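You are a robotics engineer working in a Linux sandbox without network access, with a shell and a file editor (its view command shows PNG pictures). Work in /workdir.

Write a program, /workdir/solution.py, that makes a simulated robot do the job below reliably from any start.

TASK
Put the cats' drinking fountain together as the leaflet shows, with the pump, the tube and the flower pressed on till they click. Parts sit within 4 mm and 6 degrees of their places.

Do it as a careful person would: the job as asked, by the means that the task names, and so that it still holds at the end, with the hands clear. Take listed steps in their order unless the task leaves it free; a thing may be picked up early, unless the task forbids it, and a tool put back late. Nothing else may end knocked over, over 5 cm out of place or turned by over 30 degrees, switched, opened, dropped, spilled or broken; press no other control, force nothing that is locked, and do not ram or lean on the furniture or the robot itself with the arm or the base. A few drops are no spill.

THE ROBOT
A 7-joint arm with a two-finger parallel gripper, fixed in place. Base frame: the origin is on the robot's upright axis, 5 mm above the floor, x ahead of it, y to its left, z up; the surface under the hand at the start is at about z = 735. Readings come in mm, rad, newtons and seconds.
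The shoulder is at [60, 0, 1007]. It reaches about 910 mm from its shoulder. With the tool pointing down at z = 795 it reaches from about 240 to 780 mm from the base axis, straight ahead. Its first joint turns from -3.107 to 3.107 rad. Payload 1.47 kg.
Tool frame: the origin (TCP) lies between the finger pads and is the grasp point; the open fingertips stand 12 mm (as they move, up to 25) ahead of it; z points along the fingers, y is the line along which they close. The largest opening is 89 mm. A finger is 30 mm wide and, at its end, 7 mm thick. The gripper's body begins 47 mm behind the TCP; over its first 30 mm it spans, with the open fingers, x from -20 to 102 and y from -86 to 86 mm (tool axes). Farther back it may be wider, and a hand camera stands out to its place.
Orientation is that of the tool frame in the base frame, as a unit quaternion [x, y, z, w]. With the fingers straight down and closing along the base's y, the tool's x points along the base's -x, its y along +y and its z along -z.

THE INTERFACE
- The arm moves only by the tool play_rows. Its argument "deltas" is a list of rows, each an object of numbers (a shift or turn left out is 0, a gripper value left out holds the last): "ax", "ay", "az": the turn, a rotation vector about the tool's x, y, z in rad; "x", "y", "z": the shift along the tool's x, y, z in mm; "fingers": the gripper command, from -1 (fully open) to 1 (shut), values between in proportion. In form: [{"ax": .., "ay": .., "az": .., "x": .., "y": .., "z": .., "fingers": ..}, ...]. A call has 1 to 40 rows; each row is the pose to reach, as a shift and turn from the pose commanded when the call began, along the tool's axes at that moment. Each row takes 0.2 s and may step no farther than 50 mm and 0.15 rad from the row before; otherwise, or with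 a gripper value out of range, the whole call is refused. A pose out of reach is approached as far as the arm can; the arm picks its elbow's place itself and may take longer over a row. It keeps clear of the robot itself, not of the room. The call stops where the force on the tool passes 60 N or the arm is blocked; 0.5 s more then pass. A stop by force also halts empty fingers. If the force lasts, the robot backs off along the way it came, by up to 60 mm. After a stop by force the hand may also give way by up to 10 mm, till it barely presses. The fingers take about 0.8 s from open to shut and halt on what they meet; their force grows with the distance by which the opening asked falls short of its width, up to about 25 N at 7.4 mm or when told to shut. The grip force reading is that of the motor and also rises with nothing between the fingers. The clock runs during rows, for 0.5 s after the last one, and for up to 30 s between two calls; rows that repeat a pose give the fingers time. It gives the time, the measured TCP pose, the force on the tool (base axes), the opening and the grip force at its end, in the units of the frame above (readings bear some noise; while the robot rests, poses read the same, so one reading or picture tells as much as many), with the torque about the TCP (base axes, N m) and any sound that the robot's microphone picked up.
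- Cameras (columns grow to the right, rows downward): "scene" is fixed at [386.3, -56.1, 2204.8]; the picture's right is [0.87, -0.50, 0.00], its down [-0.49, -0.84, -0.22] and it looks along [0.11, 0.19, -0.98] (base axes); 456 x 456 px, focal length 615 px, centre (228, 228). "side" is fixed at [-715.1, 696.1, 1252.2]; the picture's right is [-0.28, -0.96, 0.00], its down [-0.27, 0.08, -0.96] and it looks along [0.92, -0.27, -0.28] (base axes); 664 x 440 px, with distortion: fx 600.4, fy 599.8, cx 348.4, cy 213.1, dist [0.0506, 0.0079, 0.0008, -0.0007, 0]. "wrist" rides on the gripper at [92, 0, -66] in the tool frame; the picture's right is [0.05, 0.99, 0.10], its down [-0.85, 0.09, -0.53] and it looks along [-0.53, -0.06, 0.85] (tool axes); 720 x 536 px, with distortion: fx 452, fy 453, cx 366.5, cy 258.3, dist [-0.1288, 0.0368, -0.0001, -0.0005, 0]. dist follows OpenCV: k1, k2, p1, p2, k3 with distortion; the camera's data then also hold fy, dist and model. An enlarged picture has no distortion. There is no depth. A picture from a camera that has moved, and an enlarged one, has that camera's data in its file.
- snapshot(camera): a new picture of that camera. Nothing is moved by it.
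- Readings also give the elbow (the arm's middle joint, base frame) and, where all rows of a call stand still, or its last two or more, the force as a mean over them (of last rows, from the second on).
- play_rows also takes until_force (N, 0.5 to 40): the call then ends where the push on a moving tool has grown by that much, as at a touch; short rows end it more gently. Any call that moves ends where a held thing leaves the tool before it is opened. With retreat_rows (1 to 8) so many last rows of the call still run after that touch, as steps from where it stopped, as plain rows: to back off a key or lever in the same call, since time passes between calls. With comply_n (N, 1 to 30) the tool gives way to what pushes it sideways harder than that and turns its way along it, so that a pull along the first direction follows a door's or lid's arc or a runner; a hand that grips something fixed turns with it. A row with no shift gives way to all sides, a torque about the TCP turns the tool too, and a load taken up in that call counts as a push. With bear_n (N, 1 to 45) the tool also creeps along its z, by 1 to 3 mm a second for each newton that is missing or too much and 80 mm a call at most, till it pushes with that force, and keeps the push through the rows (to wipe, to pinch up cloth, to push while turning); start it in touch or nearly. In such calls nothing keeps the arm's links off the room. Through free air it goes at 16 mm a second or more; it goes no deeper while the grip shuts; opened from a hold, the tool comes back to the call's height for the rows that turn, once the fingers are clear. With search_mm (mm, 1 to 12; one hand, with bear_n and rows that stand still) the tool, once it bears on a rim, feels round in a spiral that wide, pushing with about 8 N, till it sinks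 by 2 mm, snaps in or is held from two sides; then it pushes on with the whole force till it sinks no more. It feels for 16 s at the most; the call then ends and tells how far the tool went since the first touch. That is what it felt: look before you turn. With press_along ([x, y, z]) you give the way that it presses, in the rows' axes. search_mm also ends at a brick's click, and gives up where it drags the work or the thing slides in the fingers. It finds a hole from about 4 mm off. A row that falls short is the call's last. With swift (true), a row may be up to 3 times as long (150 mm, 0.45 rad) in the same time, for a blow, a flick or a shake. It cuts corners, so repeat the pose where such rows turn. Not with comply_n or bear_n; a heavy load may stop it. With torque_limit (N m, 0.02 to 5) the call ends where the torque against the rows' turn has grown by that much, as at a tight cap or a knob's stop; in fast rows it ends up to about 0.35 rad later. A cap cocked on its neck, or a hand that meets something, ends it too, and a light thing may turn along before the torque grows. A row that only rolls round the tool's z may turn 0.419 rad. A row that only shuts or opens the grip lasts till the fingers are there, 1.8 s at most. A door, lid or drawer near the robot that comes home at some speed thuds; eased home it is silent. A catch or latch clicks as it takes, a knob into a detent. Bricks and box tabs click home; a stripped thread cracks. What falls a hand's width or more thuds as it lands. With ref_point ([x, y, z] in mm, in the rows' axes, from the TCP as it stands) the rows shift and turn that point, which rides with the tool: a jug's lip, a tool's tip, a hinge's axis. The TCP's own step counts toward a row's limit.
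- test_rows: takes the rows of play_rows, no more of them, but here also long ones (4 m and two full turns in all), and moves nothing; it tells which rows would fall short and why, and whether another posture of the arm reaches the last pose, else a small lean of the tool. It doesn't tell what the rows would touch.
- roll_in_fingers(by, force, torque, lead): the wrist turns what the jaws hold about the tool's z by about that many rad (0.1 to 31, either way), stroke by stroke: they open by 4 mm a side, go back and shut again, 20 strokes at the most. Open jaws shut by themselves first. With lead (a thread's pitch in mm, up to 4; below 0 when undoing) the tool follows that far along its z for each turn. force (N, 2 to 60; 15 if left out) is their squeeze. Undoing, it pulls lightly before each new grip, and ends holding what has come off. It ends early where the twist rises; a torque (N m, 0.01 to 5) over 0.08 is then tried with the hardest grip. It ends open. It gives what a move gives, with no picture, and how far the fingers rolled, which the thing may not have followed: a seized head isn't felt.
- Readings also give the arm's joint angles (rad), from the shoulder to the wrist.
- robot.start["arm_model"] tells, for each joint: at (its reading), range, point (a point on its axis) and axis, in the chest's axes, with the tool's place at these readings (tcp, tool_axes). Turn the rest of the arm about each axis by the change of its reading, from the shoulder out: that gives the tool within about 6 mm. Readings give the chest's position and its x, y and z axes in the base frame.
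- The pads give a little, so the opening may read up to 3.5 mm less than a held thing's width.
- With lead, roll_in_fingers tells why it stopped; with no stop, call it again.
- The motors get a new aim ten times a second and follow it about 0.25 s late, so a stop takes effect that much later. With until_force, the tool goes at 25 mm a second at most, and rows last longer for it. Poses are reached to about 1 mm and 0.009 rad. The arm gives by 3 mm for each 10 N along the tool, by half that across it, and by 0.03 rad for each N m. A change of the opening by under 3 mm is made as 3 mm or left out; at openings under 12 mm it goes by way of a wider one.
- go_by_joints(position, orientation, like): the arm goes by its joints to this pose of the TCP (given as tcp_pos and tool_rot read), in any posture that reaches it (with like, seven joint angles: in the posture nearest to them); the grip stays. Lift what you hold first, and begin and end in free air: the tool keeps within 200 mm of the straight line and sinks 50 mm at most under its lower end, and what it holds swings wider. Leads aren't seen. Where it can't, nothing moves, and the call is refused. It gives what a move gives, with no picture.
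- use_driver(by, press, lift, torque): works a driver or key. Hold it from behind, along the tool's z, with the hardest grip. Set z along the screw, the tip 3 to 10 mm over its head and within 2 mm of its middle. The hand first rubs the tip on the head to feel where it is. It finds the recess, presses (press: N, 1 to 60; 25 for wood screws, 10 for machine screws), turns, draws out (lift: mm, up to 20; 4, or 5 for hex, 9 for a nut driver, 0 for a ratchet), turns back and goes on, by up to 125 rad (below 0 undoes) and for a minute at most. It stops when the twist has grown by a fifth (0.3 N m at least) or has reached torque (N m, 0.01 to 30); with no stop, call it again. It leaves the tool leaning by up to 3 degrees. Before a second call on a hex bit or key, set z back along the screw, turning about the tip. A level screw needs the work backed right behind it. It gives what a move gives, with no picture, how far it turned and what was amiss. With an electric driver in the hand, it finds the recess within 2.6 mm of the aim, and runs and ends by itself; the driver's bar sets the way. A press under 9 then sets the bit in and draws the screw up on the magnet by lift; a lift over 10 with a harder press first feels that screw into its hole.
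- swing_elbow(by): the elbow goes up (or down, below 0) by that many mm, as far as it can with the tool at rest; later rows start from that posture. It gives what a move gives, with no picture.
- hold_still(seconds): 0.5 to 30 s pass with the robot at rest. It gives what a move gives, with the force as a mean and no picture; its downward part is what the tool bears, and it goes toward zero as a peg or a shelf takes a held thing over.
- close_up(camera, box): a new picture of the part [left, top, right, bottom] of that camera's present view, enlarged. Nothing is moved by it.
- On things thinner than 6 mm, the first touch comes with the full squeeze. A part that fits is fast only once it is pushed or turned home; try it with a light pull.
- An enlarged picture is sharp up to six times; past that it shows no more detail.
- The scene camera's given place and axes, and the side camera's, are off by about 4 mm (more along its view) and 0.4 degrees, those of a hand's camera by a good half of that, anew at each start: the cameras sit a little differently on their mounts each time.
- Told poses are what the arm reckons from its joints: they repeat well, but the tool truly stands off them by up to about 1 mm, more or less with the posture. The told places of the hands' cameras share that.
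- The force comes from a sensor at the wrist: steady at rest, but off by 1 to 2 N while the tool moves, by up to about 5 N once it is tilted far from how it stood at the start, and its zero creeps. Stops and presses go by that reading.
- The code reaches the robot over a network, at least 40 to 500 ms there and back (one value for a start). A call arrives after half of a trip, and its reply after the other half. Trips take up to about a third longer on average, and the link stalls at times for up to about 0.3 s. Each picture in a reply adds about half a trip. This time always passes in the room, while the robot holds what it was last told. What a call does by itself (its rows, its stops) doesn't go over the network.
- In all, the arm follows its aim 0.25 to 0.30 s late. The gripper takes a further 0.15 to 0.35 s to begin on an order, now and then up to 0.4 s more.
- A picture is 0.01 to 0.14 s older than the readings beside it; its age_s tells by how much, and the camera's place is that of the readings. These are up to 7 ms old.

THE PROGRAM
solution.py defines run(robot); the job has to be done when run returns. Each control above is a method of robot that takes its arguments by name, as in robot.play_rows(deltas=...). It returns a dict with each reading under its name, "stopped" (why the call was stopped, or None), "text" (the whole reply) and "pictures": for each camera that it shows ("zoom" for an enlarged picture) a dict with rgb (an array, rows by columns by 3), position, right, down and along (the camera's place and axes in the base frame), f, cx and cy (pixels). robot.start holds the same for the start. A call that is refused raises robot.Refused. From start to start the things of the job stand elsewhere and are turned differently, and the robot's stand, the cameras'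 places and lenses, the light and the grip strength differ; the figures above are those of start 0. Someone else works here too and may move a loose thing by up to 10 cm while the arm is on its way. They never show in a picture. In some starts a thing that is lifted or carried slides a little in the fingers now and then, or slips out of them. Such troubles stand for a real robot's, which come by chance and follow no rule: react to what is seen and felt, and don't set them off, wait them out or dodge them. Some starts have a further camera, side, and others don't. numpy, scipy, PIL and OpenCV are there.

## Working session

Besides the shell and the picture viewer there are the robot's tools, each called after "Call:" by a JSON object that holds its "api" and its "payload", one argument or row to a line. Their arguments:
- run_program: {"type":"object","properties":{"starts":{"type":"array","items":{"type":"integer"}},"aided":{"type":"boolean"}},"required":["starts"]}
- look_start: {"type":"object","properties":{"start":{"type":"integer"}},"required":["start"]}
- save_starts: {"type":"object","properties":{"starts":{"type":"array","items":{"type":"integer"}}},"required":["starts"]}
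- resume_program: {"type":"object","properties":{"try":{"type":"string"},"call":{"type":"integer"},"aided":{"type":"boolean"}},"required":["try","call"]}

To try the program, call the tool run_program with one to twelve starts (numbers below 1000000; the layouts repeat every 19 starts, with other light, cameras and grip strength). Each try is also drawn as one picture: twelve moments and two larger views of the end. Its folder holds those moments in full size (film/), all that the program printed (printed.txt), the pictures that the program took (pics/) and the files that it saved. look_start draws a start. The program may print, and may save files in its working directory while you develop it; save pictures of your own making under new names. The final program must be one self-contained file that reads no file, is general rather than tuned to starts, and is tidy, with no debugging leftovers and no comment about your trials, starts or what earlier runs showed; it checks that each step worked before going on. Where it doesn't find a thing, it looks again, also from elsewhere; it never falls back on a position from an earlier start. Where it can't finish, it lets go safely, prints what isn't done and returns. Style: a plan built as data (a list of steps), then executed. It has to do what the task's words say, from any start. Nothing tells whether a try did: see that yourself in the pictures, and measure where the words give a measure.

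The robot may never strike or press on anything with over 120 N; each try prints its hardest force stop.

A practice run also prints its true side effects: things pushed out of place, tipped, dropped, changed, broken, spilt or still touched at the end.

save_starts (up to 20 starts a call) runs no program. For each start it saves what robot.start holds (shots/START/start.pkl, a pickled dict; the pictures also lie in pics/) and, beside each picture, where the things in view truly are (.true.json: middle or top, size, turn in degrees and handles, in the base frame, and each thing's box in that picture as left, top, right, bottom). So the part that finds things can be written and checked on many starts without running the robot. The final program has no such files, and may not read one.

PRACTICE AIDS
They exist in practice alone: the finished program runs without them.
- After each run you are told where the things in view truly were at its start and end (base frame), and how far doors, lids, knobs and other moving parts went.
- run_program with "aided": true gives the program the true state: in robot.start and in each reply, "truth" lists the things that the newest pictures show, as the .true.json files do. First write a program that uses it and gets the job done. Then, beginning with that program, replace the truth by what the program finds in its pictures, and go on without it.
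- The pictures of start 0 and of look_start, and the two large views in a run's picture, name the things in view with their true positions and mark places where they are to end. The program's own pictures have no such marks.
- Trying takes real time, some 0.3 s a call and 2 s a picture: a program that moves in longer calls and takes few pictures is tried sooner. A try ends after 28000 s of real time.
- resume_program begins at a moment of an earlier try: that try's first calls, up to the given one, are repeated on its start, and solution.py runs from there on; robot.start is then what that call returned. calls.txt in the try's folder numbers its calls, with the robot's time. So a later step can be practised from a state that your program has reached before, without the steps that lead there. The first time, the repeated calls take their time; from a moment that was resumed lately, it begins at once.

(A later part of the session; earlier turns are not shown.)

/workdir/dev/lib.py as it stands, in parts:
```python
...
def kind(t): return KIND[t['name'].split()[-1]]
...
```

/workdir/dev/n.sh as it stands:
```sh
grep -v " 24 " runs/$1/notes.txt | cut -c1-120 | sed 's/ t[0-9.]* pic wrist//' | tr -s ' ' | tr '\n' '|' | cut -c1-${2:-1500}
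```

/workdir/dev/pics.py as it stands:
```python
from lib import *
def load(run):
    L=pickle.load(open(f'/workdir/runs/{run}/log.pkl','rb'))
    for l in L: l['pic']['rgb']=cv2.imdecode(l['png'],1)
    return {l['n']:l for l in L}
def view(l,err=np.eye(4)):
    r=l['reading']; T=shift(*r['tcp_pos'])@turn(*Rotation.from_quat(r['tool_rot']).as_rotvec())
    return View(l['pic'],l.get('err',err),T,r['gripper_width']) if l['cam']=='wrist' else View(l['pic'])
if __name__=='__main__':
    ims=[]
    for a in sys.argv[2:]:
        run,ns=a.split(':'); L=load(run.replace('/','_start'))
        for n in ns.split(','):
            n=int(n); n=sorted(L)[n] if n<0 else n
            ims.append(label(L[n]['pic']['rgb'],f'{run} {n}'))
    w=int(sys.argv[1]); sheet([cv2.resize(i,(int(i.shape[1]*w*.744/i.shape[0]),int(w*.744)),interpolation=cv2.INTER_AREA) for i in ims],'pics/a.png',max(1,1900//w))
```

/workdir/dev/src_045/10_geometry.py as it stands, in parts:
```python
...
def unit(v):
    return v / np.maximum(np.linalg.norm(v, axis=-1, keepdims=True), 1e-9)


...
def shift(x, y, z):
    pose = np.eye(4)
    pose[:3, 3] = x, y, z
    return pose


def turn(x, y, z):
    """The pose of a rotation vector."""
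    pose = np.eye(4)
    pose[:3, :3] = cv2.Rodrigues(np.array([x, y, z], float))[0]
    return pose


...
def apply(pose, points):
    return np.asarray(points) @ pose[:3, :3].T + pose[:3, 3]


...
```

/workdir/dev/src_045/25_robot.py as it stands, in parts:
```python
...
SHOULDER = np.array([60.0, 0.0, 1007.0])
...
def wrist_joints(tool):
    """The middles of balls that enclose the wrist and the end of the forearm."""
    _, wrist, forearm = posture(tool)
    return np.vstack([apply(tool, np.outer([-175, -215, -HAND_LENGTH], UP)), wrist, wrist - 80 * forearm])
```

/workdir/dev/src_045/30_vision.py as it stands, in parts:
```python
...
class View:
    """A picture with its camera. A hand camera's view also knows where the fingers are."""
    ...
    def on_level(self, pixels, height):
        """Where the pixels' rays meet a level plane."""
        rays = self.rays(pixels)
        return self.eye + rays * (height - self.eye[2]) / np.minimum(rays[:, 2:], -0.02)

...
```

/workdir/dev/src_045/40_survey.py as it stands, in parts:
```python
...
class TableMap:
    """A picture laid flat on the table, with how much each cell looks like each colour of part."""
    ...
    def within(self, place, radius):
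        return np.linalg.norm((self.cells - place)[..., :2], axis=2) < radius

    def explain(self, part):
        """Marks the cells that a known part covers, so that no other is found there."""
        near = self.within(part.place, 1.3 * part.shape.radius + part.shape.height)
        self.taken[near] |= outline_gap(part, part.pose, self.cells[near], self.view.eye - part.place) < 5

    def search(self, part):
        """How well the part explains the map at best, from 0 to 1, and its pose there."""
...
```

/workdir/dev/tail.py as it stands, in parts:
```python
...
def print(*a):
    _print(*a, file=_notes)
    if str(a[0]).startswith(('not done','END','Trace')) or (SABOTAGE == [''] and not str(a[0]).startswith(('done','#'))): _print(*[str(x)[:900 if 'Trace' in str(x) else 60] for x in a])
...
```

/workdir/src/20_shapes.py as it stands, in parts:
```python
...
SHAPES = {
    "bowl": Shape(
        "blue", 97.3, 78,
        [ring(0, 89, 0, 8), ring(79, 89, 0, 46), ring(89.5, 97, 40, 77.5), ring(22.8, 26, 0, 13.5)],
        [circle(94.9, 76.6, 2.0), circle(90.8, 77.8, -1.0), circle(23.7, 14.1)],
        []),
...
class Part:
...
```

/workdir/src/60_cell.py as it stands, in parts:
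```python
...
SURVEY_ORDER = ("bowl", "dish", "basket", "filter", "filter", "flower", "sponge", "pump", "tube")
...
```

```bash
cd /workdir && awk '/done: press the tube/{f=1} /done: lower the basket/{f=0} f' runs/046_start60/notes.txt | grep -v "spot [dfsp]" | cut -c1-110 | sed 's/ t[0-9.]* pic wrist//' | tr -s ' ' | tr '\n' '|' | cut -c1-2300; echo; grep "calibrated" runs/046_start60/notes.txt; echo; awk '/done: lower the dish/{f=1} /done: set the flower/{f=0} f' runs/046_start61/notes.txt | cut -c1-110 | sed 's/ t[0-9.]* pic wrist//' | tr -s ' ' | tr '\n' '|' | cut -c1-2600
```

```text
done: press the tube till it clicks| #253| locate basket 0.2 [794.1 181.6 732.2] 0.0| #255| #257| #259| hunt basket 0.44 [814.6 26.4 768.2] 3.56 at [782.3 176.7 732.2]| #261 t547.2 pic scene| spot basket 0.0 [753.2 188.7 745.3]| #263| spot basket 0.24 [ 633.2 -180.3 745.3]| #266| spot basket 0.27 [610.8 -7.3 745.3]| #268| locate basket 0.07 [610. -6.7 732.2] 0.0| #270| #272| #274| hunt basket 0.32 [ 512. -114. 793.9] 44.48 at [603.6 -6.7 732.2]| #276| locate basket 0.37 [606.3 174.3 732.2] 0.0| #279| #282| #284| hunt basket 0.0 [617.5 196. 721.1] 19.85 at [602. 188.9 732.2]| #287 t623.0 pic scene| spot basket 0.0 [753.2 188.7 745.3]| #289| spot basket 0.24 [ 630.8 -177.9 745.3]| #291| spot basket 0.3 [754.1 187. 745.3]| #293| locate basket 0.18 [791.8 184.3 732.2] 0.0| #296| #299| #300 ELBOW [-2.7 -0.8 2.4 1.2 1. 1.3 -1.5]| #301| hunt basket 0.42 [643.3 200.5 791.3] 19.84 at [778.4 183.7 732.2]| #303| locate basket 0.33 [599.4 172.9 732.2] 0.0| #305| #307| #310| hunt basket 0.0 [610.8 200.3 719.4] 18.08 at [602. 188.9 732.2]|trouble: the basket was not found| #313| fountain bowl 0.91 [-0.44 -0.7 0. ]| #314 ELBOW [-2.9 0.6 1.9 2.2 -0.6 1.2 0.5]| untwist [-2.9 0.6 1.9 2.2 -0.6 1.2 0.5]|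 #317 t708.0 pic scene| spot basket 0.0 [753.2 188.7 745.3]| #320| spot basket 0.24 [ 630.8 -177.9 745.3]| #323| spot basket 0.28 [666.7 2.4 745.3]| #326| locate basket 0.22 [648.5 6.3 732.2] 0.0| #328| #330| #333| hunt basket 0.41 [810.7 11.9 749. ] 5.41 at [651.1 15.7 732.2]| #335| locate basket 0.58 [596.9 198.3 732.2] 0.0| #337| #340| #342| hunt basket 0.0 [613.5 199.2 717.3] 18.83 at [601.6 188.2 732.2]| #344 t789.0 pic scene| spot basket 0.0 [753.2 188.7 745.3]| #346| spot basket 0.24 [ 633.2 -180.3 745.3]| #348| spot basket 0.25 [457.8 485.7 745.3]| #351| locate basket 0.95 [443.1 523.2 732.2] 0.0| grip basket 0.72 [ 0. -0. 35.6] lean 0.0 0.0| #353| confirm basket 0.86 [-0.09 -0.05 0. ]| #357| confirm basket 0.88 [-0.12 0. 0. ]| gripped basket 27.2 28.01 27.8 826.2 [443. 522.9 767.5]| #363| in hand 0.94 0.51 [ 0.2 -0.4 -1.6] [-0. -0. 0.]| #366| in hand 0.91 0.26 [-0.1 0.1 4.4] [ 0. 0. -0.]| lowered basket [0. 0. 0.] [0.6 0. 7. ] [-0.5 -0.2 1. ] 2| #374| #376| inspect basket 0.79 [ 0.83 -0.13 -0.18] 0.0| post 0.75 [0.59 0.5 0. ]|

    calibrated 732.2 0.9326 [-2.1  0.8  0.2] [0.84 0.88 0.91 0.85]
    calibrated 732.2 0.9339 [-2.5  1.  -0.2] [0.86 0.89]
    calibrated 732.2 0.9338 [-2.5  1.  -0.1] [0.98 0.99]

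done: lower the dish over the tube| #310| locate flower 0.67 [464.7 373.6 746. ] 1.0| grip flower 2.17 [-0. 13.5 27.2] lean 0.0 1.0| #312| confirm flower 0.57 [ 0.13 -0.12 0. ]| #316| confirm flower 0.36 [-0.9 2.1 0. ]|trouble: the flower no longer lies where it did| #320| fountain dish 0.77 [-0.11 -0.03 0. ]| #322 t612.1 pic scene| spot flower 0.52 [459.4 381.8 753.5]| #325| locate flower 0.64 [464.7 373.7 746. ] 1.0| grip flower 3.17 [-0. 13.5 27.2] lean 0.0 1.0| #327| confirm flower 0.56 [-0.04 -0.6 0. ]| #331| confirm flower 0.5 [ 0.14 -0.05 0. ]| gripped flower 53.1 53.52 27.6 638.2 [456.9 386.5 772.5]| #337| in hand 0.8 0.34 [-6.9 -0.6 9.8] [-0.1 0. -0.08]| #340| in hand 0.78 0.41 [ 1.1 -1.3 0.4] [-0.08 0.01 -0.06]| guide tube 0.86 [ 0.51 -0.1 0. ] [ 0. 0. -0.]| #344| in hand 0.79 0.46 [ 1.1 0.6 -2.1] [ 0.04 -0.02 0.04]| lowered flower [0. 0. 0.] [ 0.3 0.3 13.1] [1.6 0.6 1.1] 2| lowered flower [1.3 0. 0. ] [ 1.6 0.3 13. ] [1.3 1.1 0.9] 2| lowered flower [0.7 1.1 0. ] [ 0.6 0.8 13.2] [1.6 1.1 1.2] 2| lowered flower [-0.6 1.1 0. ] [-1.2 1.2 13.1] [1.6 1. 1.1] 2| lowered flower [-1.3 0. 0. ] [-0.9 0.4 13.5] [1.7 0.9 1.3] 2| lowered flower [-0.7 -1.1 0. ] [-0.3 -0.8 13.3] [1.4 1.3 0.9] 2| lowered flower [ 0.7 -1.1 0. ] [ 0.8 -0.9 13.4] [1.6 1. 1.1] 2| lowered flower [2.3 1.2 0. ] [ 2.5 1.3 13.1] [1.9 1. 1. ] 2| lowered flower [0.1 2.6 0. ] [ 0.2 2.8 12.9] [2. 1. 0.9] 2| lowered flower [-2.2 1.4 0. ] [-2.5 1.3 13. ] [1.5 1.3 0.9] 2| lowered flower [-2.3 -1.2 0. ] [-1.7 -1.1 13.2] [2.1 0.9 0.9] 2| lowered flower [-0.1 -2.6 0. ] [ 0.2 -2.4 13.7] [1.6 1.2 0.7] 2| lowered flower [ 2.2 -1.4 0. ] [ 2.7 -1.4 13.6] [1.9 1. 0.6] 2|trouble: the flower did not sink into its seat| #402| fountain dish 0.93 [ 0.24 -0.18 0. ]| #406| in hand 0.79 0.34 [ 6.5 1.1 -5.7] [ 0.04 -0.06 0.04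]| #412| locate flower 0.94 [155.3 515. 733.9] 0.0| grip flower 0.23 [-0. 0. 34.6] lean 0.0 0.0| #414| confirm flower 0.97 [-0.51 -0.1 0. ]| #418| confirm flower 0.63 [0.13 0.01 0. ]| gripped flower 52.7 53.52 26.7 757.0 [155. 514.8 768.9]| #425| in hand 0.78 0.48 [ 1.4 -0.5 -1.1] [-0. -0.03 0. ]| #427| in hand 0.77 0.6 [-0.55 0.36 0.75] [-0. -0.01 0.02]| guide tube 0.84 [-0.93 0.52 0. ] [ 0. 0. -0.]| #430| in hand 0.78 0.61 [ 0.14 0.09 -0.6 ] [0. 0. 0.01]| lowered flower [0. 0. 0.] [0.2 0.5 4.3] [0.3 0.7 0.8] 2| #438| #440| inspect flower 0.87 [ 0.6 -0.6 1.2] 0.02| post 0.0 [0. 0. 0.]|
```

```bash
cd /workdir && grep -m22 "spot\|scene" runs/046_start60/notes.txt | tail -12 | cut -c1-80; grep -n "slipped" -B8 runs/046_start61/notes.txt | grep "gripped\|slipped"; python3 dev/pics.py 620 046/60:261,348,351 046/61:310,331,337
```

```text
    #22 t63.1 pic scene
    spot dish 0.19 [947.7 398.4 747.1]
    spot basket 0.01 [553.   77.5 745.3]
    spot filter 0.91 [283.4 394.1 744.3]
    spot filter 0.87 [ 701.4 -120.4  744.3]
    spot flower 0.65 [624.7 416.2 744.8]
    spot sponge 0.58 [530.7  50.2 743.4]
    spot pump 0.71 [629.  -15.4 752.7]
    spot tube 0.42 [781.  347.5 742.2]
    #117 t249.0 pic scene
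    spot dish 0.19 [947.7 398.4 747.1]
    spot basket 0.0 [753.2 188.7 745.3]
166-    gripped filter 28.8 28.82 27.8 418.8 [649.2 346.6 776.2]
170:trouble: the part slipped out of the fingers
```

View /workdir/pics/a.png

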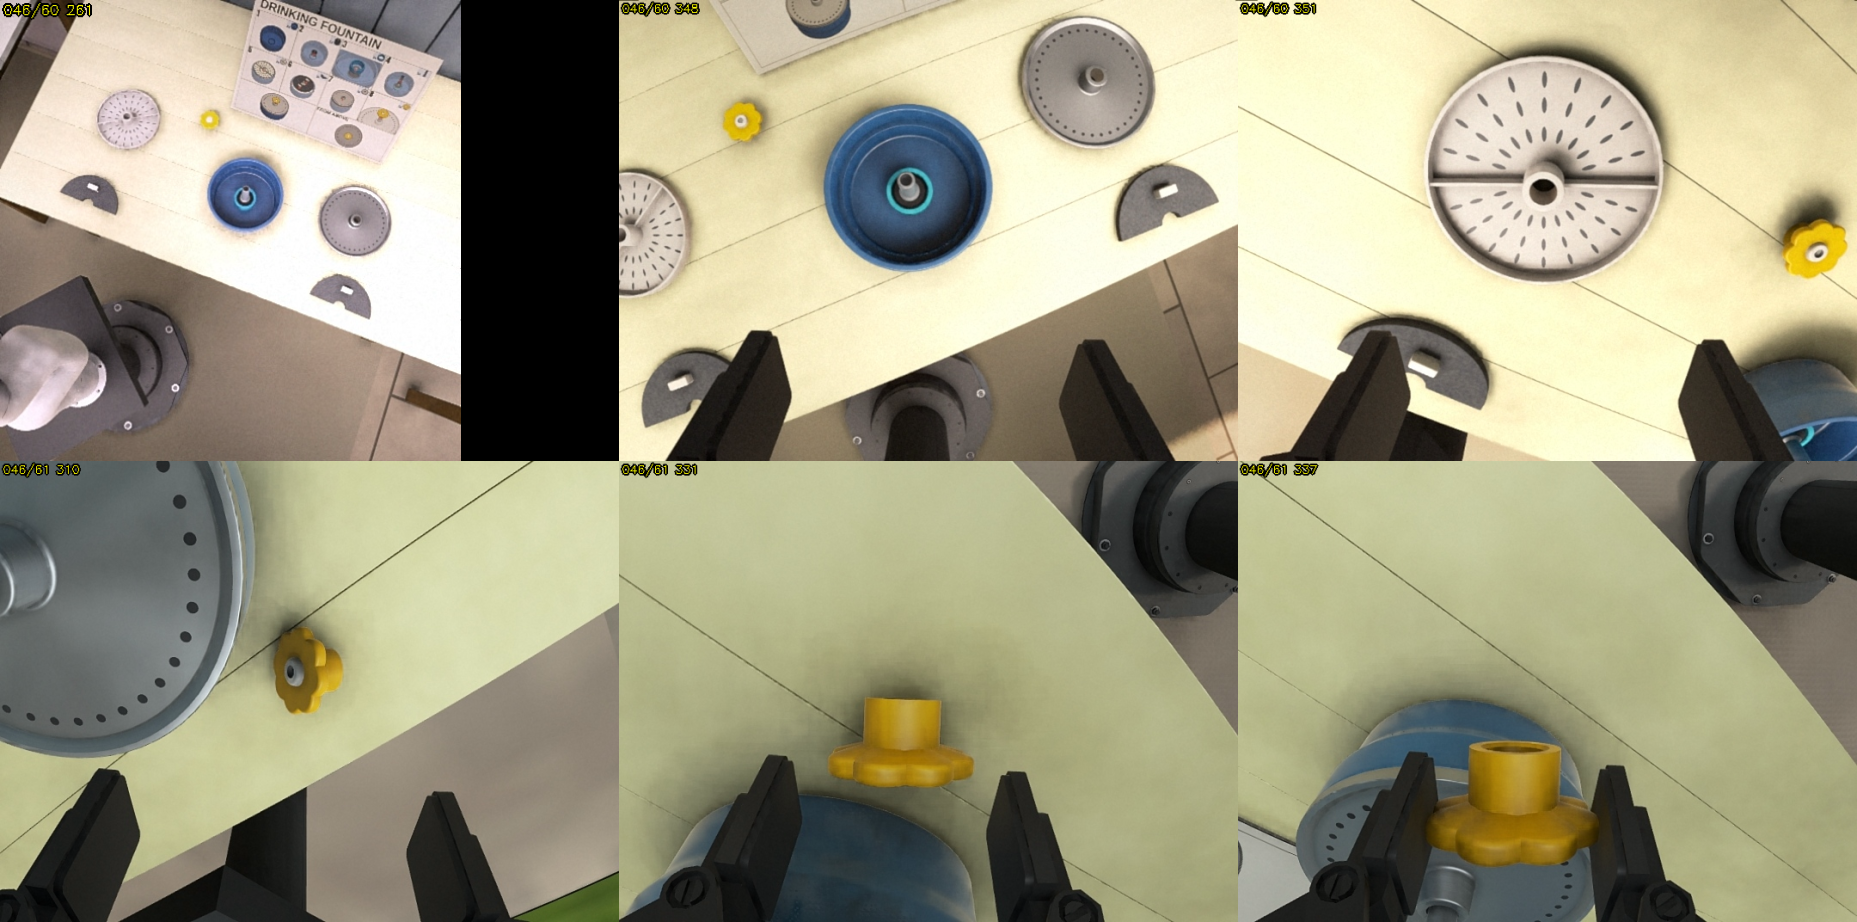

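Call:
{"api": "save_starts", "payload": {
  "starts": [60,1001,1002,1003,1004,1005,1006,1007,1008,1009,1010,1011,1012,1013,1014,1015,1016,1017,1018,1019]
}}

```text
shots/60: start.pkl, pics/000_scene.true.json, pics/000_wrist.true.json, pics/000_side.true.json
shots/1001: start.pkl, pics/000_scene.true.json, pics/000_wrist.true.json, pics/000_side.true.json
shots/1002: start.pkl, pics/000_scene.true.json, pics/000_wrist.true.json, pics/000_side.true.json
shots/1003: start.pkl, pics/000_scene.true.json, pics/000_wrist.true.json, pics/000_side.true.json
shots/1004: start.pkl, pics/000_scene.true.json, pics/000_wrist.true.json, pics/000_side.true.json
shots/1005: start.pkl, pics/000_scene.true.json, pics/000_wrist.true.json, pics/000_side.true.json
shots/1006: start.pkl, pics/000_scene.true.json, pics/000_wrist.true.json, pics/000_side.true.json
shots/1007: start.pkl, pics/000_scene.true.json, pics/000_wrist.true.json, pics/000_side.true.json
shots/1008: start.pkl, pics/000_scene.true.json, pics/000_wrist.true.json, pics/000_side.true.json
shots/1009: start.pkl, pics/000_scene.true.json, pics/000_wrist.true.json, pics/000_side.true.json
shots/1010: start.pkl, pics/000_scene.true.json, pics/000_wrist.true.json, pics/000_side.true.json
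shots/1011: start.pkl, pics/000_scene.true.json, pics/000_wrist.true.json, pics/000_side.true.json
shots/1012: start.pkl, pics/000_scene.true.json, pics/000_wrist.true.json, pics/000_side.true.json
shots/1013: start.pkl, pics/000_scene.true.json, pics/000_wrist.true.json, pics/000_side.true.json
shots/1014: start.pkl, pics/000_scene.true.json, pics/000_wrist.true.json, pics/000_side.true.json
shots/1015: start.pkl, pics/000_scene.true.json, pics/000_wrist.true.json, pics/000_side.true.json
shots/1016: start.pkl, pics/000_scene.true.json, pics/000_wrist.true.json, pics/000_side.true.json
shots/1017: start.pkl, pics/000_scene.true.json, pics/000_wrist.true.json, pics/000_side.true.json
shots/1018: start.pkl, pics/000_scene.true.json, pics/000_wrist.true.json, pics/000_side.true.json
shots/1019: start.pkl, pics/000_scene.true.json, pics/000_wrist.true.json, pics/000_side.true.json
```

```bash
cd /workdir && grep -l "TableMap" dev/*.py; ls shots/1001 shots/1001/pics; head -c 500 shots/1001/pics/*scene.true.json
```

```text
dev/t2.py
shots/1001:
pics
start.pkl

shots/1001/pics:
000_scene.json
000_scene.png
000_scene.true.json
000_side.json
000_side.png
000_side.true.json
000_wrist.json
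000_wrist.png
000_wrist.true.json
{"time_s": 0.0, "things": [{"name": "fountain bowl", "centre": [577.0, 232.0, 773.0], "size": [195.0, 195.0, 78.0], "yaw": -20.0, "tilt": 0, "foot_top_z": [734.0, 812.0], "box": [195, 193, 260, 258]}, {"name": "sponge sleeve", "centre": [441.0, 165.0, 746.0], "size": [58.0, 58.0, 24.0], "yaw": -68.0, "tilt": 0, "foot_top_z": [734.0, 758.0], "box": [170, 224, 189, 244]}, {"name": "filter basket", "centre": [439.0, 621.0, 748.0], "size": [175.0, 175.0, 28.0], "yaw": 1.0, "tilt": 0, "foot_top_z": [
```

Call:
{"api": "save_starts", "payload": {
  "starts": [1020,1021,1022,1023,1024,1025,1026,1027,1028,1029,1030,1031,1032,1033,1034,1035,1036,1037,1038,1039]
}}

```text
shots/1020: start.pkl, pics/000_scene.true.json, pics/000_wrist.true.json, pics/000_side.true.json
shots/1021: start.pkl, pics/000_scene.true.json, pics/000_wrist.true.json, pics/000_side.true.json
shots/1022: start.pkl, pics/000_scene.true.json, pics/000_wrist.true.json, pics/000_side.true.json
shots/1023: start.pkl, pics/000_scene.true.json, pics/000_wrist.true.json, pics/000_side.true.json
shots/1024: start.pkl, pics/000_scene.true.json, pics/000_wrist.true.json, pics/000_side.true.json
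shots/1025: start.pkl, pics/000_scene.true.json, pics/000_wrist.true.json, pics/000_side.true.json
shots/1026: start.pkl, pics/000_scene.true.json, pics/000_wrist.true.json, pics/000_side.true.json
shots/1027: start.pkl, pics/000_scene.true.json, pics/000_wrist.true.json, pics/000_side.true.json
shots/1028: start.pkl, pics/000_scene.true.json, pics/000_wrist.true.json, pics/000_side.true.json
shots/1029: start.pkl, pics/000_scene.true.json, pics/000_wrist.true.json, pics/000_side.true.json
shots/1030: start.pkl, pics/000_scene.true.json, pics/000_wrist.true.json, pics/000_side.true.json
shots/1031: start.pkl, pics/000_scene.true.json, pics/000_wrist.true.json, pics/000_side.true.json
shots/1032: start.pkl, pics/000_scene.true.json, pics/000_wrist.true.json, pics/000_side.true.json
shots/1033: start.pkl, pics/000_scene.true.json, pics/000_wrist.true.json, pics/000_side.true.json
shots/1034: start.pkl, pics/000_scene.true.json, pics/000_wrist.true.json, pics/000_side.true.json
shots/1035: start.pkl, pics/000_scene.true.json, pics/000_wrist.true.json, pics/000_side.true.json
shots/1036: start.pkl, pics/000_scene.true.json, pics/000_wrist.true.json, pics/000_side.true.json
shots/1037: start.pkl, pics/000_scene.true.json, pics/000_wrist.true.json, pics/000_side.true.json
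shots/1038: start.pkl, pics/000_scene.true.json, pics/000_wrist.true.json, pics/000_side.true.json
shots/1039: start.pkl, pics/000_scene.true.json, pics/000_wrist.true.json, pics/000_side.true.json
```

Call:
{"api": "save_starts", "payload": {
  "starts": [1040,1041,1042,1043,1044,1045,1046,1047,1048,1049,1050,1051,1052,1053,1054,1055,1056,1057,1058,1059]
}}

```text
shots/1040: start.pkl, pics/000_scene.true.json, pics/000_wrist.true.json, pics/000_side.true.json
shots/1041: start.pkl, pics/000_scene.true.json, pics/000_wrist.true.json, pics/000_side.true.json
shots/1042: start.pkl, pics/000_scene.true.json, pics/000_wrist.true.json, pics/000_side.true.json
shots/1043: start.pkl, pics/000_scene.true.json, pics/000_wrist.true.json, pics/000_side.true.json
shots/1044: start.pkl, pics/000_scene.true.json, pics/000_wrist.true.json, pics/000_side.true.json
shots/1045: start.pkl, pics/000_scene.true.json, pics/000_wrist.true.json, pics/000_side.true.json
shots/1046: start.pkl, pics/000_scene.true.json, pics/000_wrist.true.json, pics/000_side.true.json
shots/1047: start.pkl, pics/000_scene.true.json, pics/000_wrist.true.json, pics/000_side.true.json
shots/1048: start.pkl, pics/000_scene.true.json, pics/000_wrist.true.json, pics/000_side.true.json
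shots/1049: start.pkl, pics/000_scene.true.json, pics/000_wrist.true.json, pics/000_side.true.json
shots/1050: start.pkl, pics/000_scene.true.json, pics/000_wrist.true.json, pics/000_side.true.json
shots/1051: start.pkl, pics/000_scene.true.json, pics/000_wrist.true.json, pics/000_side.true.json
shots/1052: start.pkl, pics/000_scene.true.json, pics/000_wrist.true.json, pics/000_side.true.json
shots/1053: start.pkl, pics/000_scene.true.json, pics/000_wrist.true.json, pics/000_side.true.json
shots/1054: start.pkl, pics/000_scene.true.json, pics/000_wrist.true.json, pics/000_side.true.json
shots/1055: start.pkl, pics/000_scene.true.json, pics/000_wrist.true.json, pics/000_side.true.json
shots/1056: start.pkl, pics/000_scene.true.json, pics/000_wrist.true.json, pics/000_side.true.json
shots/1057: start.pkl, pics/000_scene.true.json, pics/000_wrist.true.json, pics/000_side.true.json
shots/1058: start.pkl, pics/000_scene.true.json, pics/000_wrist.true.json, pics/000_side.true.json
shots/1059: start.pkl, pics/000_scene.true.json, pics/000_wrist.true.json, pics/000_side.true.json
```

Call:
{"api": "save_starts", "payload": {
  "starts": [1060,1061,1062,1063,1064,1065,1066,1067,1068,1069,1070,1071,1072,1073,1074,1075,1076,1077,1078,1079]
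}}

```text
shots/1060: start.pkl, pics/000_scene.true.json, pics/000_wrist.true.json, pics/000_side.true.json
shots/1061: start.pkl, pics/000_scene.true.json, pics/000_wrist.true.json, pics/000_side.true.json
shots/1062: start.pkl, pics/000_scene.true.json, pics/000_wrist.true.json, pics/000_side.true.json
shots/1063: start.pkl, pics/000_scene.true.json, pics/000_wrist.true.json, pics/000_side.true.json
shots/1064: start.pkl, pics/000_scene.true.json, pics/000_wrist.true.json, pics/000_side.true.json
shots/1065: start.pkl, pics/000_scene.true.json, pics/000_wrist.true.json, pics/000_side.true.json
shots/1066: start.pkl, pics/000_scene.true.json, pics/000_wrist.true.json, pics/000_side.true.json
shots/1067: start.pkl, pics/000_scene.true.json, pics/000_wrist.true.json, pics/000_side.true.json
shots/1068: start.pkl, pics/000_scene.true.json, pics/000_wrist.true.json, pics/000_side.true.json
shots/1069: start.pkl, pics/000_scene.true.json, pics/000_wrist.true.json, pics/000_side.true.json
shots/1070: start.pkl, pics/000_scene.true.json, pics/000_wrist.true.json, pics/000_side.true.json
shots/1071: start.pkl, pics/000_scene.true.json, pics/000_wrist.true.json, pics/000_side.true.json
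shots/1072: start.pkl, pics/000_scene.true.json, pics/000_wrist.true.json, pics/000_side.true.json
shots/1073: start.pkl, pics/000_scene.true.json, pics/000_wrist.true.json, pics/000_side.true.json
shots/1074: start.pkl, pics/000_scene.true.json, pics/000_wrist.true.json, pics/000_side.true.json
shots/1075: start.pkl, pics/000_scene.true.json, pics/000_wrist.true.json, pics/000_side.true.json
shots/1076: start.pkl, pics/000_scene.true.json, pics/000_wrist.true.json, pics/000_side.true.json
shots/1077: start.pkl, pics/000_scene.true.json, pics/000_wrist.true.json, pics/000_side.true.json
shots/1078: start.pkl, pics/000_scene.true.json, pics/000_wrist.true.json, pics/000_side.true.json
shots/1079: start.pkl, pics/000_scene.true.json, pics/000_wrist.true.json, pics/000_side.true.json
```

Call:
{"api": "save_starts", "payload": {
  "starts": [1080,1081,1082,1083,1084,1085,1086,1087,1088,1089,1090,1091,1092,1093,1094,1095,1096,1097,1098,1099]
}}

```text
shots/1080: start.pkl, pics/000_scene.true.json, pics/000_wrist.true.json, pics/000_side.true.json
shots/1081: start.pkl, pics/000_scene.true.json, pics/000_wrist.true.json, pics/000_side.true.json
shots/1082: start.pkl, pics/000_scene.true.json, pics/000_wrist.true.json, pics/000_side.true.json
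shots/1083: start.pkl, pics/000_scene.true.json, pics/000_wrist.true.json, pics/000_side.true.json
shots/1084: start.pkl, pics/000_scene.true.json, pics/000_wrist.true.json, pics/000_side.true.json
shots/1085: start.pkl, pics/000_scene.true.json, pics/000_wrist.true.json, pics/000_side.true.json
shots/1086: start.pkl, pics/000_scene.true.json, pics/000_wrist.true.json, pics/000_side.true.json
shots/1087: start.pkl, pics/000_scene.true.json, pics/000_wrist.true.json, pics/000_side.true.json
shots/1088: start.pkl, pics/000_scene.true.json, pics/000_wrist.true.json, pics/000_side.true.json
shots/1089: start.pkl, pics/000_scene.true.json, pics/000_wrist.true.json, pics/000_side.true.json
shots/1090: start.pkl, pics/000_scene.true.json, pics/000_wrist.true.json, pics/000_side.true.json
shots/1091: start.pkl, pics/000_scene.true.json, pics/000_wrist.true.json, pics/000_side.true.json
shots/1092: start.pkl, pics/000_scene.true.json, pics/000_wrist.true.json, pics/000_side.true.json
shots/1093: start.pkl, pics/000_scene.true.json, pics/000_wrist.true.json, pics/000_side.true.json
shots/1094: start.pkl, pics/000_scene.true.json, pics/000_wrist.true.json, pics/000_side.true.json
shots/1095: start.pkl, pics/000_scene.true.json, pics/000_wrist.true.json, pics/000_side.true.json
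shots/1096: start.pkl, pics/000_scene.true.json, pics/000_wrist.true.json, pics/000_side.true.json
shots/1097: start.pkl, pics/000_scene.true.json, pics/000_wrist.true.json, pics/000_side.true.json
shots/1098: start.pkl, pics/000_scene.true.json, pics/000_wrist.true.json, pics/000_side.true.json
shots/1099: start.pkl, pics/000_scene.true.json, pics/000_wrist.true.json, pics/000_side.true.json
```

Call:
{"api": "save_starts", "payload": {
  "starts": [1100,1101,1102,1103,1104,1105,1106,1107,1108,1109,1110,1111,1112,1113,1114,1115,1116,1117,1118,1119]
}}

```text
shots/1100: start.pkl, pics/000_scene.true.json, pics/000_wrist.true.json, pics/000_side.true.json
shots/1101: start.pkl, pics/000_scene.true.json, pics/000_wrist.true.json, pics/000_side.true.json
shots/1102: start.pkl, pics/000_scene.true.json, pics/000_wrist.true.json, pics/000_side.true.json
shots/1103: start.pkl, pics/000_scene.true.json, pics/000_wrist.true.json, pics/000_side.true.json
shots/1104: start.pkl, pics/000_scene.true.json, pics/000_wrist.true.json, pics/000_side.true.json
shots/1105: start.pkl, pics/000_scene.true.json, pics/000_wrist.true.json, pics/000_side.true.json
shots/1106: start.pkl, pics/000_scene.true.json, pics/000_wrist.true.json, pics/000_side.true.json
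shots/1107: start.pkl, pics/000_scene.true.json, pics/000_wrist.true.json, pics/000_side.true.json
shots/1108: start.pkl, pics/000_scene.true.json, pics/000_wrist.true.json, pics/000_side.true.json
shots/1109: start.pkl, pics/000_scene.true.json, pics/000_wrist.true.json, pics/000_side.true.json
shots/1110: start.pkl, pics/000_scene.true.json, pics/000_wrist.true.json, pics/000_side.true.json
shots/1111: start.pkl, pics/000_scene.true.json, pics/000_wrist.true.json, pics/000_side.true.json
shots/1112: start.pkl, pics/000_scene.true.json, pics/000_wrist.true.json, pics/000_side.true.json
shots/1113: start.pkl, pics/000_scene.true.json, pics/000_wrist.true.json, pics/000_side.true.json
shots/1114: start.pkl, pics/000_scene.true.json, pics/000_wrist.true.json, pics/000_side.true.json
shots/1115: start.pkl, pics/000_scene.true.json, pics/000_wrist.true.json, pics/000_side.true.json
shots/1116: start.pkl, pics/000_scene.true.json, pics/000_wrist.true.json, pics/000_side.true.json
shots/1117: start.pkl, pics/000_scene.true.json, pics/000_wrist.true.json, pics/000_side.true.json
shots/1118: start.pkl, pics/000_scene.true.json, pics/000_wrist.true.json, pics/000_side.true.json
shots/1119: start.pkl, pics/000_scene.true.json, pics/000_wrist.true.json, pics/000_side.true.json
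```

```bash
cd /workdir && cat > dev/surv.py <<'E'
# survey benchmark: python3 dev/surv.py  (start pictures in shots/, parked pictures from runs)
from pics import *
import json,os,multiprocessing as mp
cv2.setNumThreads(1)
def hidden(s,v,c,r):
    T=shift(*s['tcp_pos'])@turn(*Rotation.from_quat(s['tool_rot']).as_rotvec())
    chain=np.array([SHOULDER,s['elbow'],wrist_joints(T)[3],wrist_joints(T)[2],T[:3,3],apply(T,[92,0,-80])])
    pts=np.vstack([np.linspace(a,b,8) for a,b in zip(chain,chain[1:])]); d=unit(v.eye-c)
    return np.linalg.norm(np.cross(pts-c,d),axis=1).min()<70+0.8*r
def cases():
    out=[]
    for d in sorted(glob.glob('shots/*'),key=lambda d:int(d[6:])):
        s=pickle.load(open(d+'/start.pkl','rb')); v=View(s['pictures']['scene']); T=json.load(open(d+'/pics/000_scene.true.json'))['things']
        T=[t for t in T if kind(t)!='leaflet']
        for t in T: t['hid']=hidden(s,v,np.array(t['centre']),SHAPES[kind(t)].radius+20*(kind(t)=='tube'))
        out.append((d[6:],s['pictures']['scene'],T))
    return out
def one(case):
    name,pic,T=case; v=View(pic); z=min(t['foot_top_z'][0] for t in T); c=v.on_level([v.size/2],z)[0]
    s=np.median([t['size'][0]/{'dish':194.6,'basket':174.8,'bowl':194.6}[kind(t)] for t in T if kind(t) in('dish','basket','bowl')])
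    m=TableMap(v,c); res=[]; left=list(T)
    for k in SURVEY_ORDER:
        mine=[t for t in left if kind(t)==k]
        if not mine: continue
        t=mine[0]
        if not all(t['hid'] for t in mine):
            p=Part(k,scale=s); q,p.pose=m.search(p); t=min(mine,key=lambda t:np.linalg.norm(t['centre']-p.place) if q else 0)
            ok=q>0 and np.linalg.norm((t['centre']-p.place)[:2])<40
            res.append((name,k,q,ok,q>0 and not ok and hidden(pickle.load(open(f'shots/{name}/start.pkl','rb')),v,p.place,20)))
            if ok: m.explain(p); left.remove(t); continue
        left.remove(t); m.taken|=m.within(np.array(t['centre']),SHAPES[k].radius*s+20)
    return res
if __name__=='__main__':
    C=cases()
    with mp.Pool(2) as P: R=sum(P.map(one,C),[])
    for k in dict.fromkeys(SURVEY_ORDER):
        r=[x for x in R if x[1]==k]; good=sorted((x for x in r if x[3]),key=lambda x:x[2])
        print(k,len(r),'low',' '.join('%s:%.2f'%(x[0],x[2]) for x in good[:5]),'| wrong',' '.join('%s:%.2f'%(x[0],x[2]) for x in r if not x[3] and not x[4]),'| on arm',sum(x[4] for x in r))
E
time OMP_NUM_THREADS=1 python3 dev/surv.py
```

```text
bowl 139 low 1034:0.33 1108:0.38 1011:0.38 1055:0.38 1114:0.38 | wrong 15:0.37 1093:0.37 1112:0.36 | on arm 0
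dish 150 low 1017:0.38 1011:0.43 1001:0.58 1107:0.66 1102:0.66 | wrong 32:0.31 48:0.23 60:0.58 1039:0.75 | on arm 1
basket 147 low 8:0.30 1034:0.47 45:0.63 1003:0.70 9:0.73 | wrong 1027:0.00 | on arm 1
filter 280 low 1074:0.46 56:0.54 60:0.54 48:0.58 1068:0.59 | wrong 60:0.18 1011:0.40 1034:0.70 1034:0.66 | on arm 2
flower 139 low 1027:0.24 1117:0.36 1026:0.37 20:0.47 1119:0.48 | wrong  | on arm 0
sponge 144 low 25:0.24 1108:0.29 1053:0.31 1112:0.31 1036:0.32 | wrong 6:0.28 1034:0.27 | on arm 0
pump 150 low 60:0.27 1036:0.51 1017:0.53 1055:0.55 10:0.56 | wrong 48:0.47 | on arm 1
tube 141 low 15:0.29 1080:0.32 1011:0.34 1001:0.34 1023:0.39 | wrong 1117:0.35 | on arm 1
real	6m43.194s
user	13m6.566s
sys	0m2.579s
```

```bash
cd /workdir && ls && wc -l src/* && cat src/40_survey.py
```

```text
dev
pics
runs
shots
solution.py
src
start0
  107 src/10_geometry.py
  194 src/20_shapes.py
   85 src/25_robot.py
  235 src/30_vision.py
   87 src/40_survey.py
   80 src/45_hunt.py
  161 src/50_arm.py
  223 src/60_cell.py
  321 src/70_handling.py
  252 src/80_job.py
 1745 total
# ---------------------------------------------------------------------------- finding parts from afar

CELL = 2.5      # pitch of the table's map


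def grid_of(radius):
    steps = CELL * np.arange(-(radius // CELL), radius // CELL + 1)
    return np.stack(np.broadcast_arrays(steps[None], steps[:, None], 0.0), axis=-1)


def resting_poses(part, place, turns=24):
    """The poses in which the part can lie with its middle over a place on a level surface."""
    poses = []
    for tilt, height in part.shape.rests:
        period = 2 * np.pi if np.sin(tilt) > 0.1 else part.shape.period
        for yaw in np.arange(0, max(period - 0.01, 0.01), 2 * np.pi / turns):
            pose = turn(0, 0, yaw) @ turn(tilt, 0, 0)
            poses.append(shift(*place + height * part.scale * UP - apply(pose, part.middle) * FLAT) @ pose)
    return poses


def outline_gap(part, pose, cells, sight):
    """How far each cell of a level plane lies outside the part's outline, seen along sight."""
    heights = apply(pose, part.hull)[:, 2]
    return np.min([part.distance(cells + sight * (height - cells[..., 2:]) / sight[2], pose)
                   for height in np.arange(heights.min() + 2, heights.max(), 5)], axis=0)


class TableMap:
    """A picture laid flat on the table, with how much each cell looks like each colour of part."""

    def __init__(self, view, centre):
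        self.view, self.centre = view, centre
        self.cells = grid_of(660) + centre
        pixels = view.project(self.cells)
        shown = view.shows(pixels)
        tones = tints_of(sample(view.rgb, pixels))
        near = tones[shown & self.within(centre, 380)]
        near = near[::1 + len(near) // 600]
        alike = np.linalg.norm((near[:, None] - near) / [0.08, 0.025, 0.03], axis=2) < 1
        table_tone = near[alike[alike.sum(1).argmax()]].mean(0)
        lighter, redder, warmer = np.moveaxis(tones - table_tone, -1, 0)
        blue = ramp(-redder, 0.08, 0.2) * ramp(-redder - warmer, 0.35, 0.6)
        yellow = ramp(warmer, 0.2, 0.5) * ramp(lighter, -1.0, -0.7)
        plain = (1 - blue) * ramp(warmer, 0.5, 0.2)
        neutral = ramp(-warmer - 0.5 * redder, 0.03, 0.1) * plain
        self.likeness = {
            "blue": blue, "yellow": yellow,
            "light": neutral * ramp(lighter, -0.4, -0.2),
            "grey": neutral * ramp(lighter, 0.02, -0.1),
            "dark": plain * ramp(lighter, -0.25, -0.45),
            "black": plain * ramp(lighter, -0.4, -0.75)}
        self.bare = (1 - neutral) * plain * ramp(lighter, -0.7, -0.4) * shown
        self.taken = np.zeros_like(shown)
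        self.shown = shown
        self.in_reach = shown & self.within(centre, 610) & (np.abs(stretch(self.cells) - 600) < 380)

    def within(self, place, radius):
        return np.linalg.norm((self.cells - place)[..., :2], axis=2) < radius

    def explain(self, part):
        """Marks the cells that a known part covers, so that no other is found there."""
        near = self.within(part.place, 1.3 * part.shape.radius + part.shape.height)
        self.taken[near] |= outline_gap(part, part.pose, self.cells[near], self.view.eye - part.place) < 5

    def search(self, part):
        """How well the part explains the map at best, from 0 to 1, and its pose there."""
        likeness = np.float32(self.likeness[part.shape.colour] * ~self.taken * self.shown)
        surround = np.float32(np.where(self.taken, 0.8, self.bare * (1 - likeness)))
        allowed = self.in_reach & ~np.any([self.within(miss, 25) for miss in part.misses], axis=0)
        patch = grid_of(1.2 * part.shape.radius + 0.6 * part.shape.height + 10)
        sight = self.view.eye - self.centre
        best = 0.0, None
        for pose in resting_poses(part, np.zeros(3)):
            gaps = outline_gap(part, pose, patch, sight)
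            inside, rim = gaps < 0.5, (gaps > 4) & (gaps < 10 + 0.1 * part.shape.radius)
            merit = (cv2.filter2D(likeness, -1, np.float32(inside / (inside.sum() + 40)))
                     * ramp(cv2.filter2D(surround, -1, np.float32(rim / rim.sum())), 0.25, 0.95) * allowed)
            merit *= 1.0 if np.isclose(tilt_of(pose), part.shape.rests[0][0]) else 0.85
            if merit.max() > best[0]:
                cell = self.cells[np.unravel_index(merit.argmax(), merit.shape)]
                ray = self.view.eye - cell
                parallax = apply(pose, part.middle)[2] * (ray / ray[2] - sight / sight[2])
                best = float(merit.max()), shift(*cell + parallax) @ pose
        return best
```

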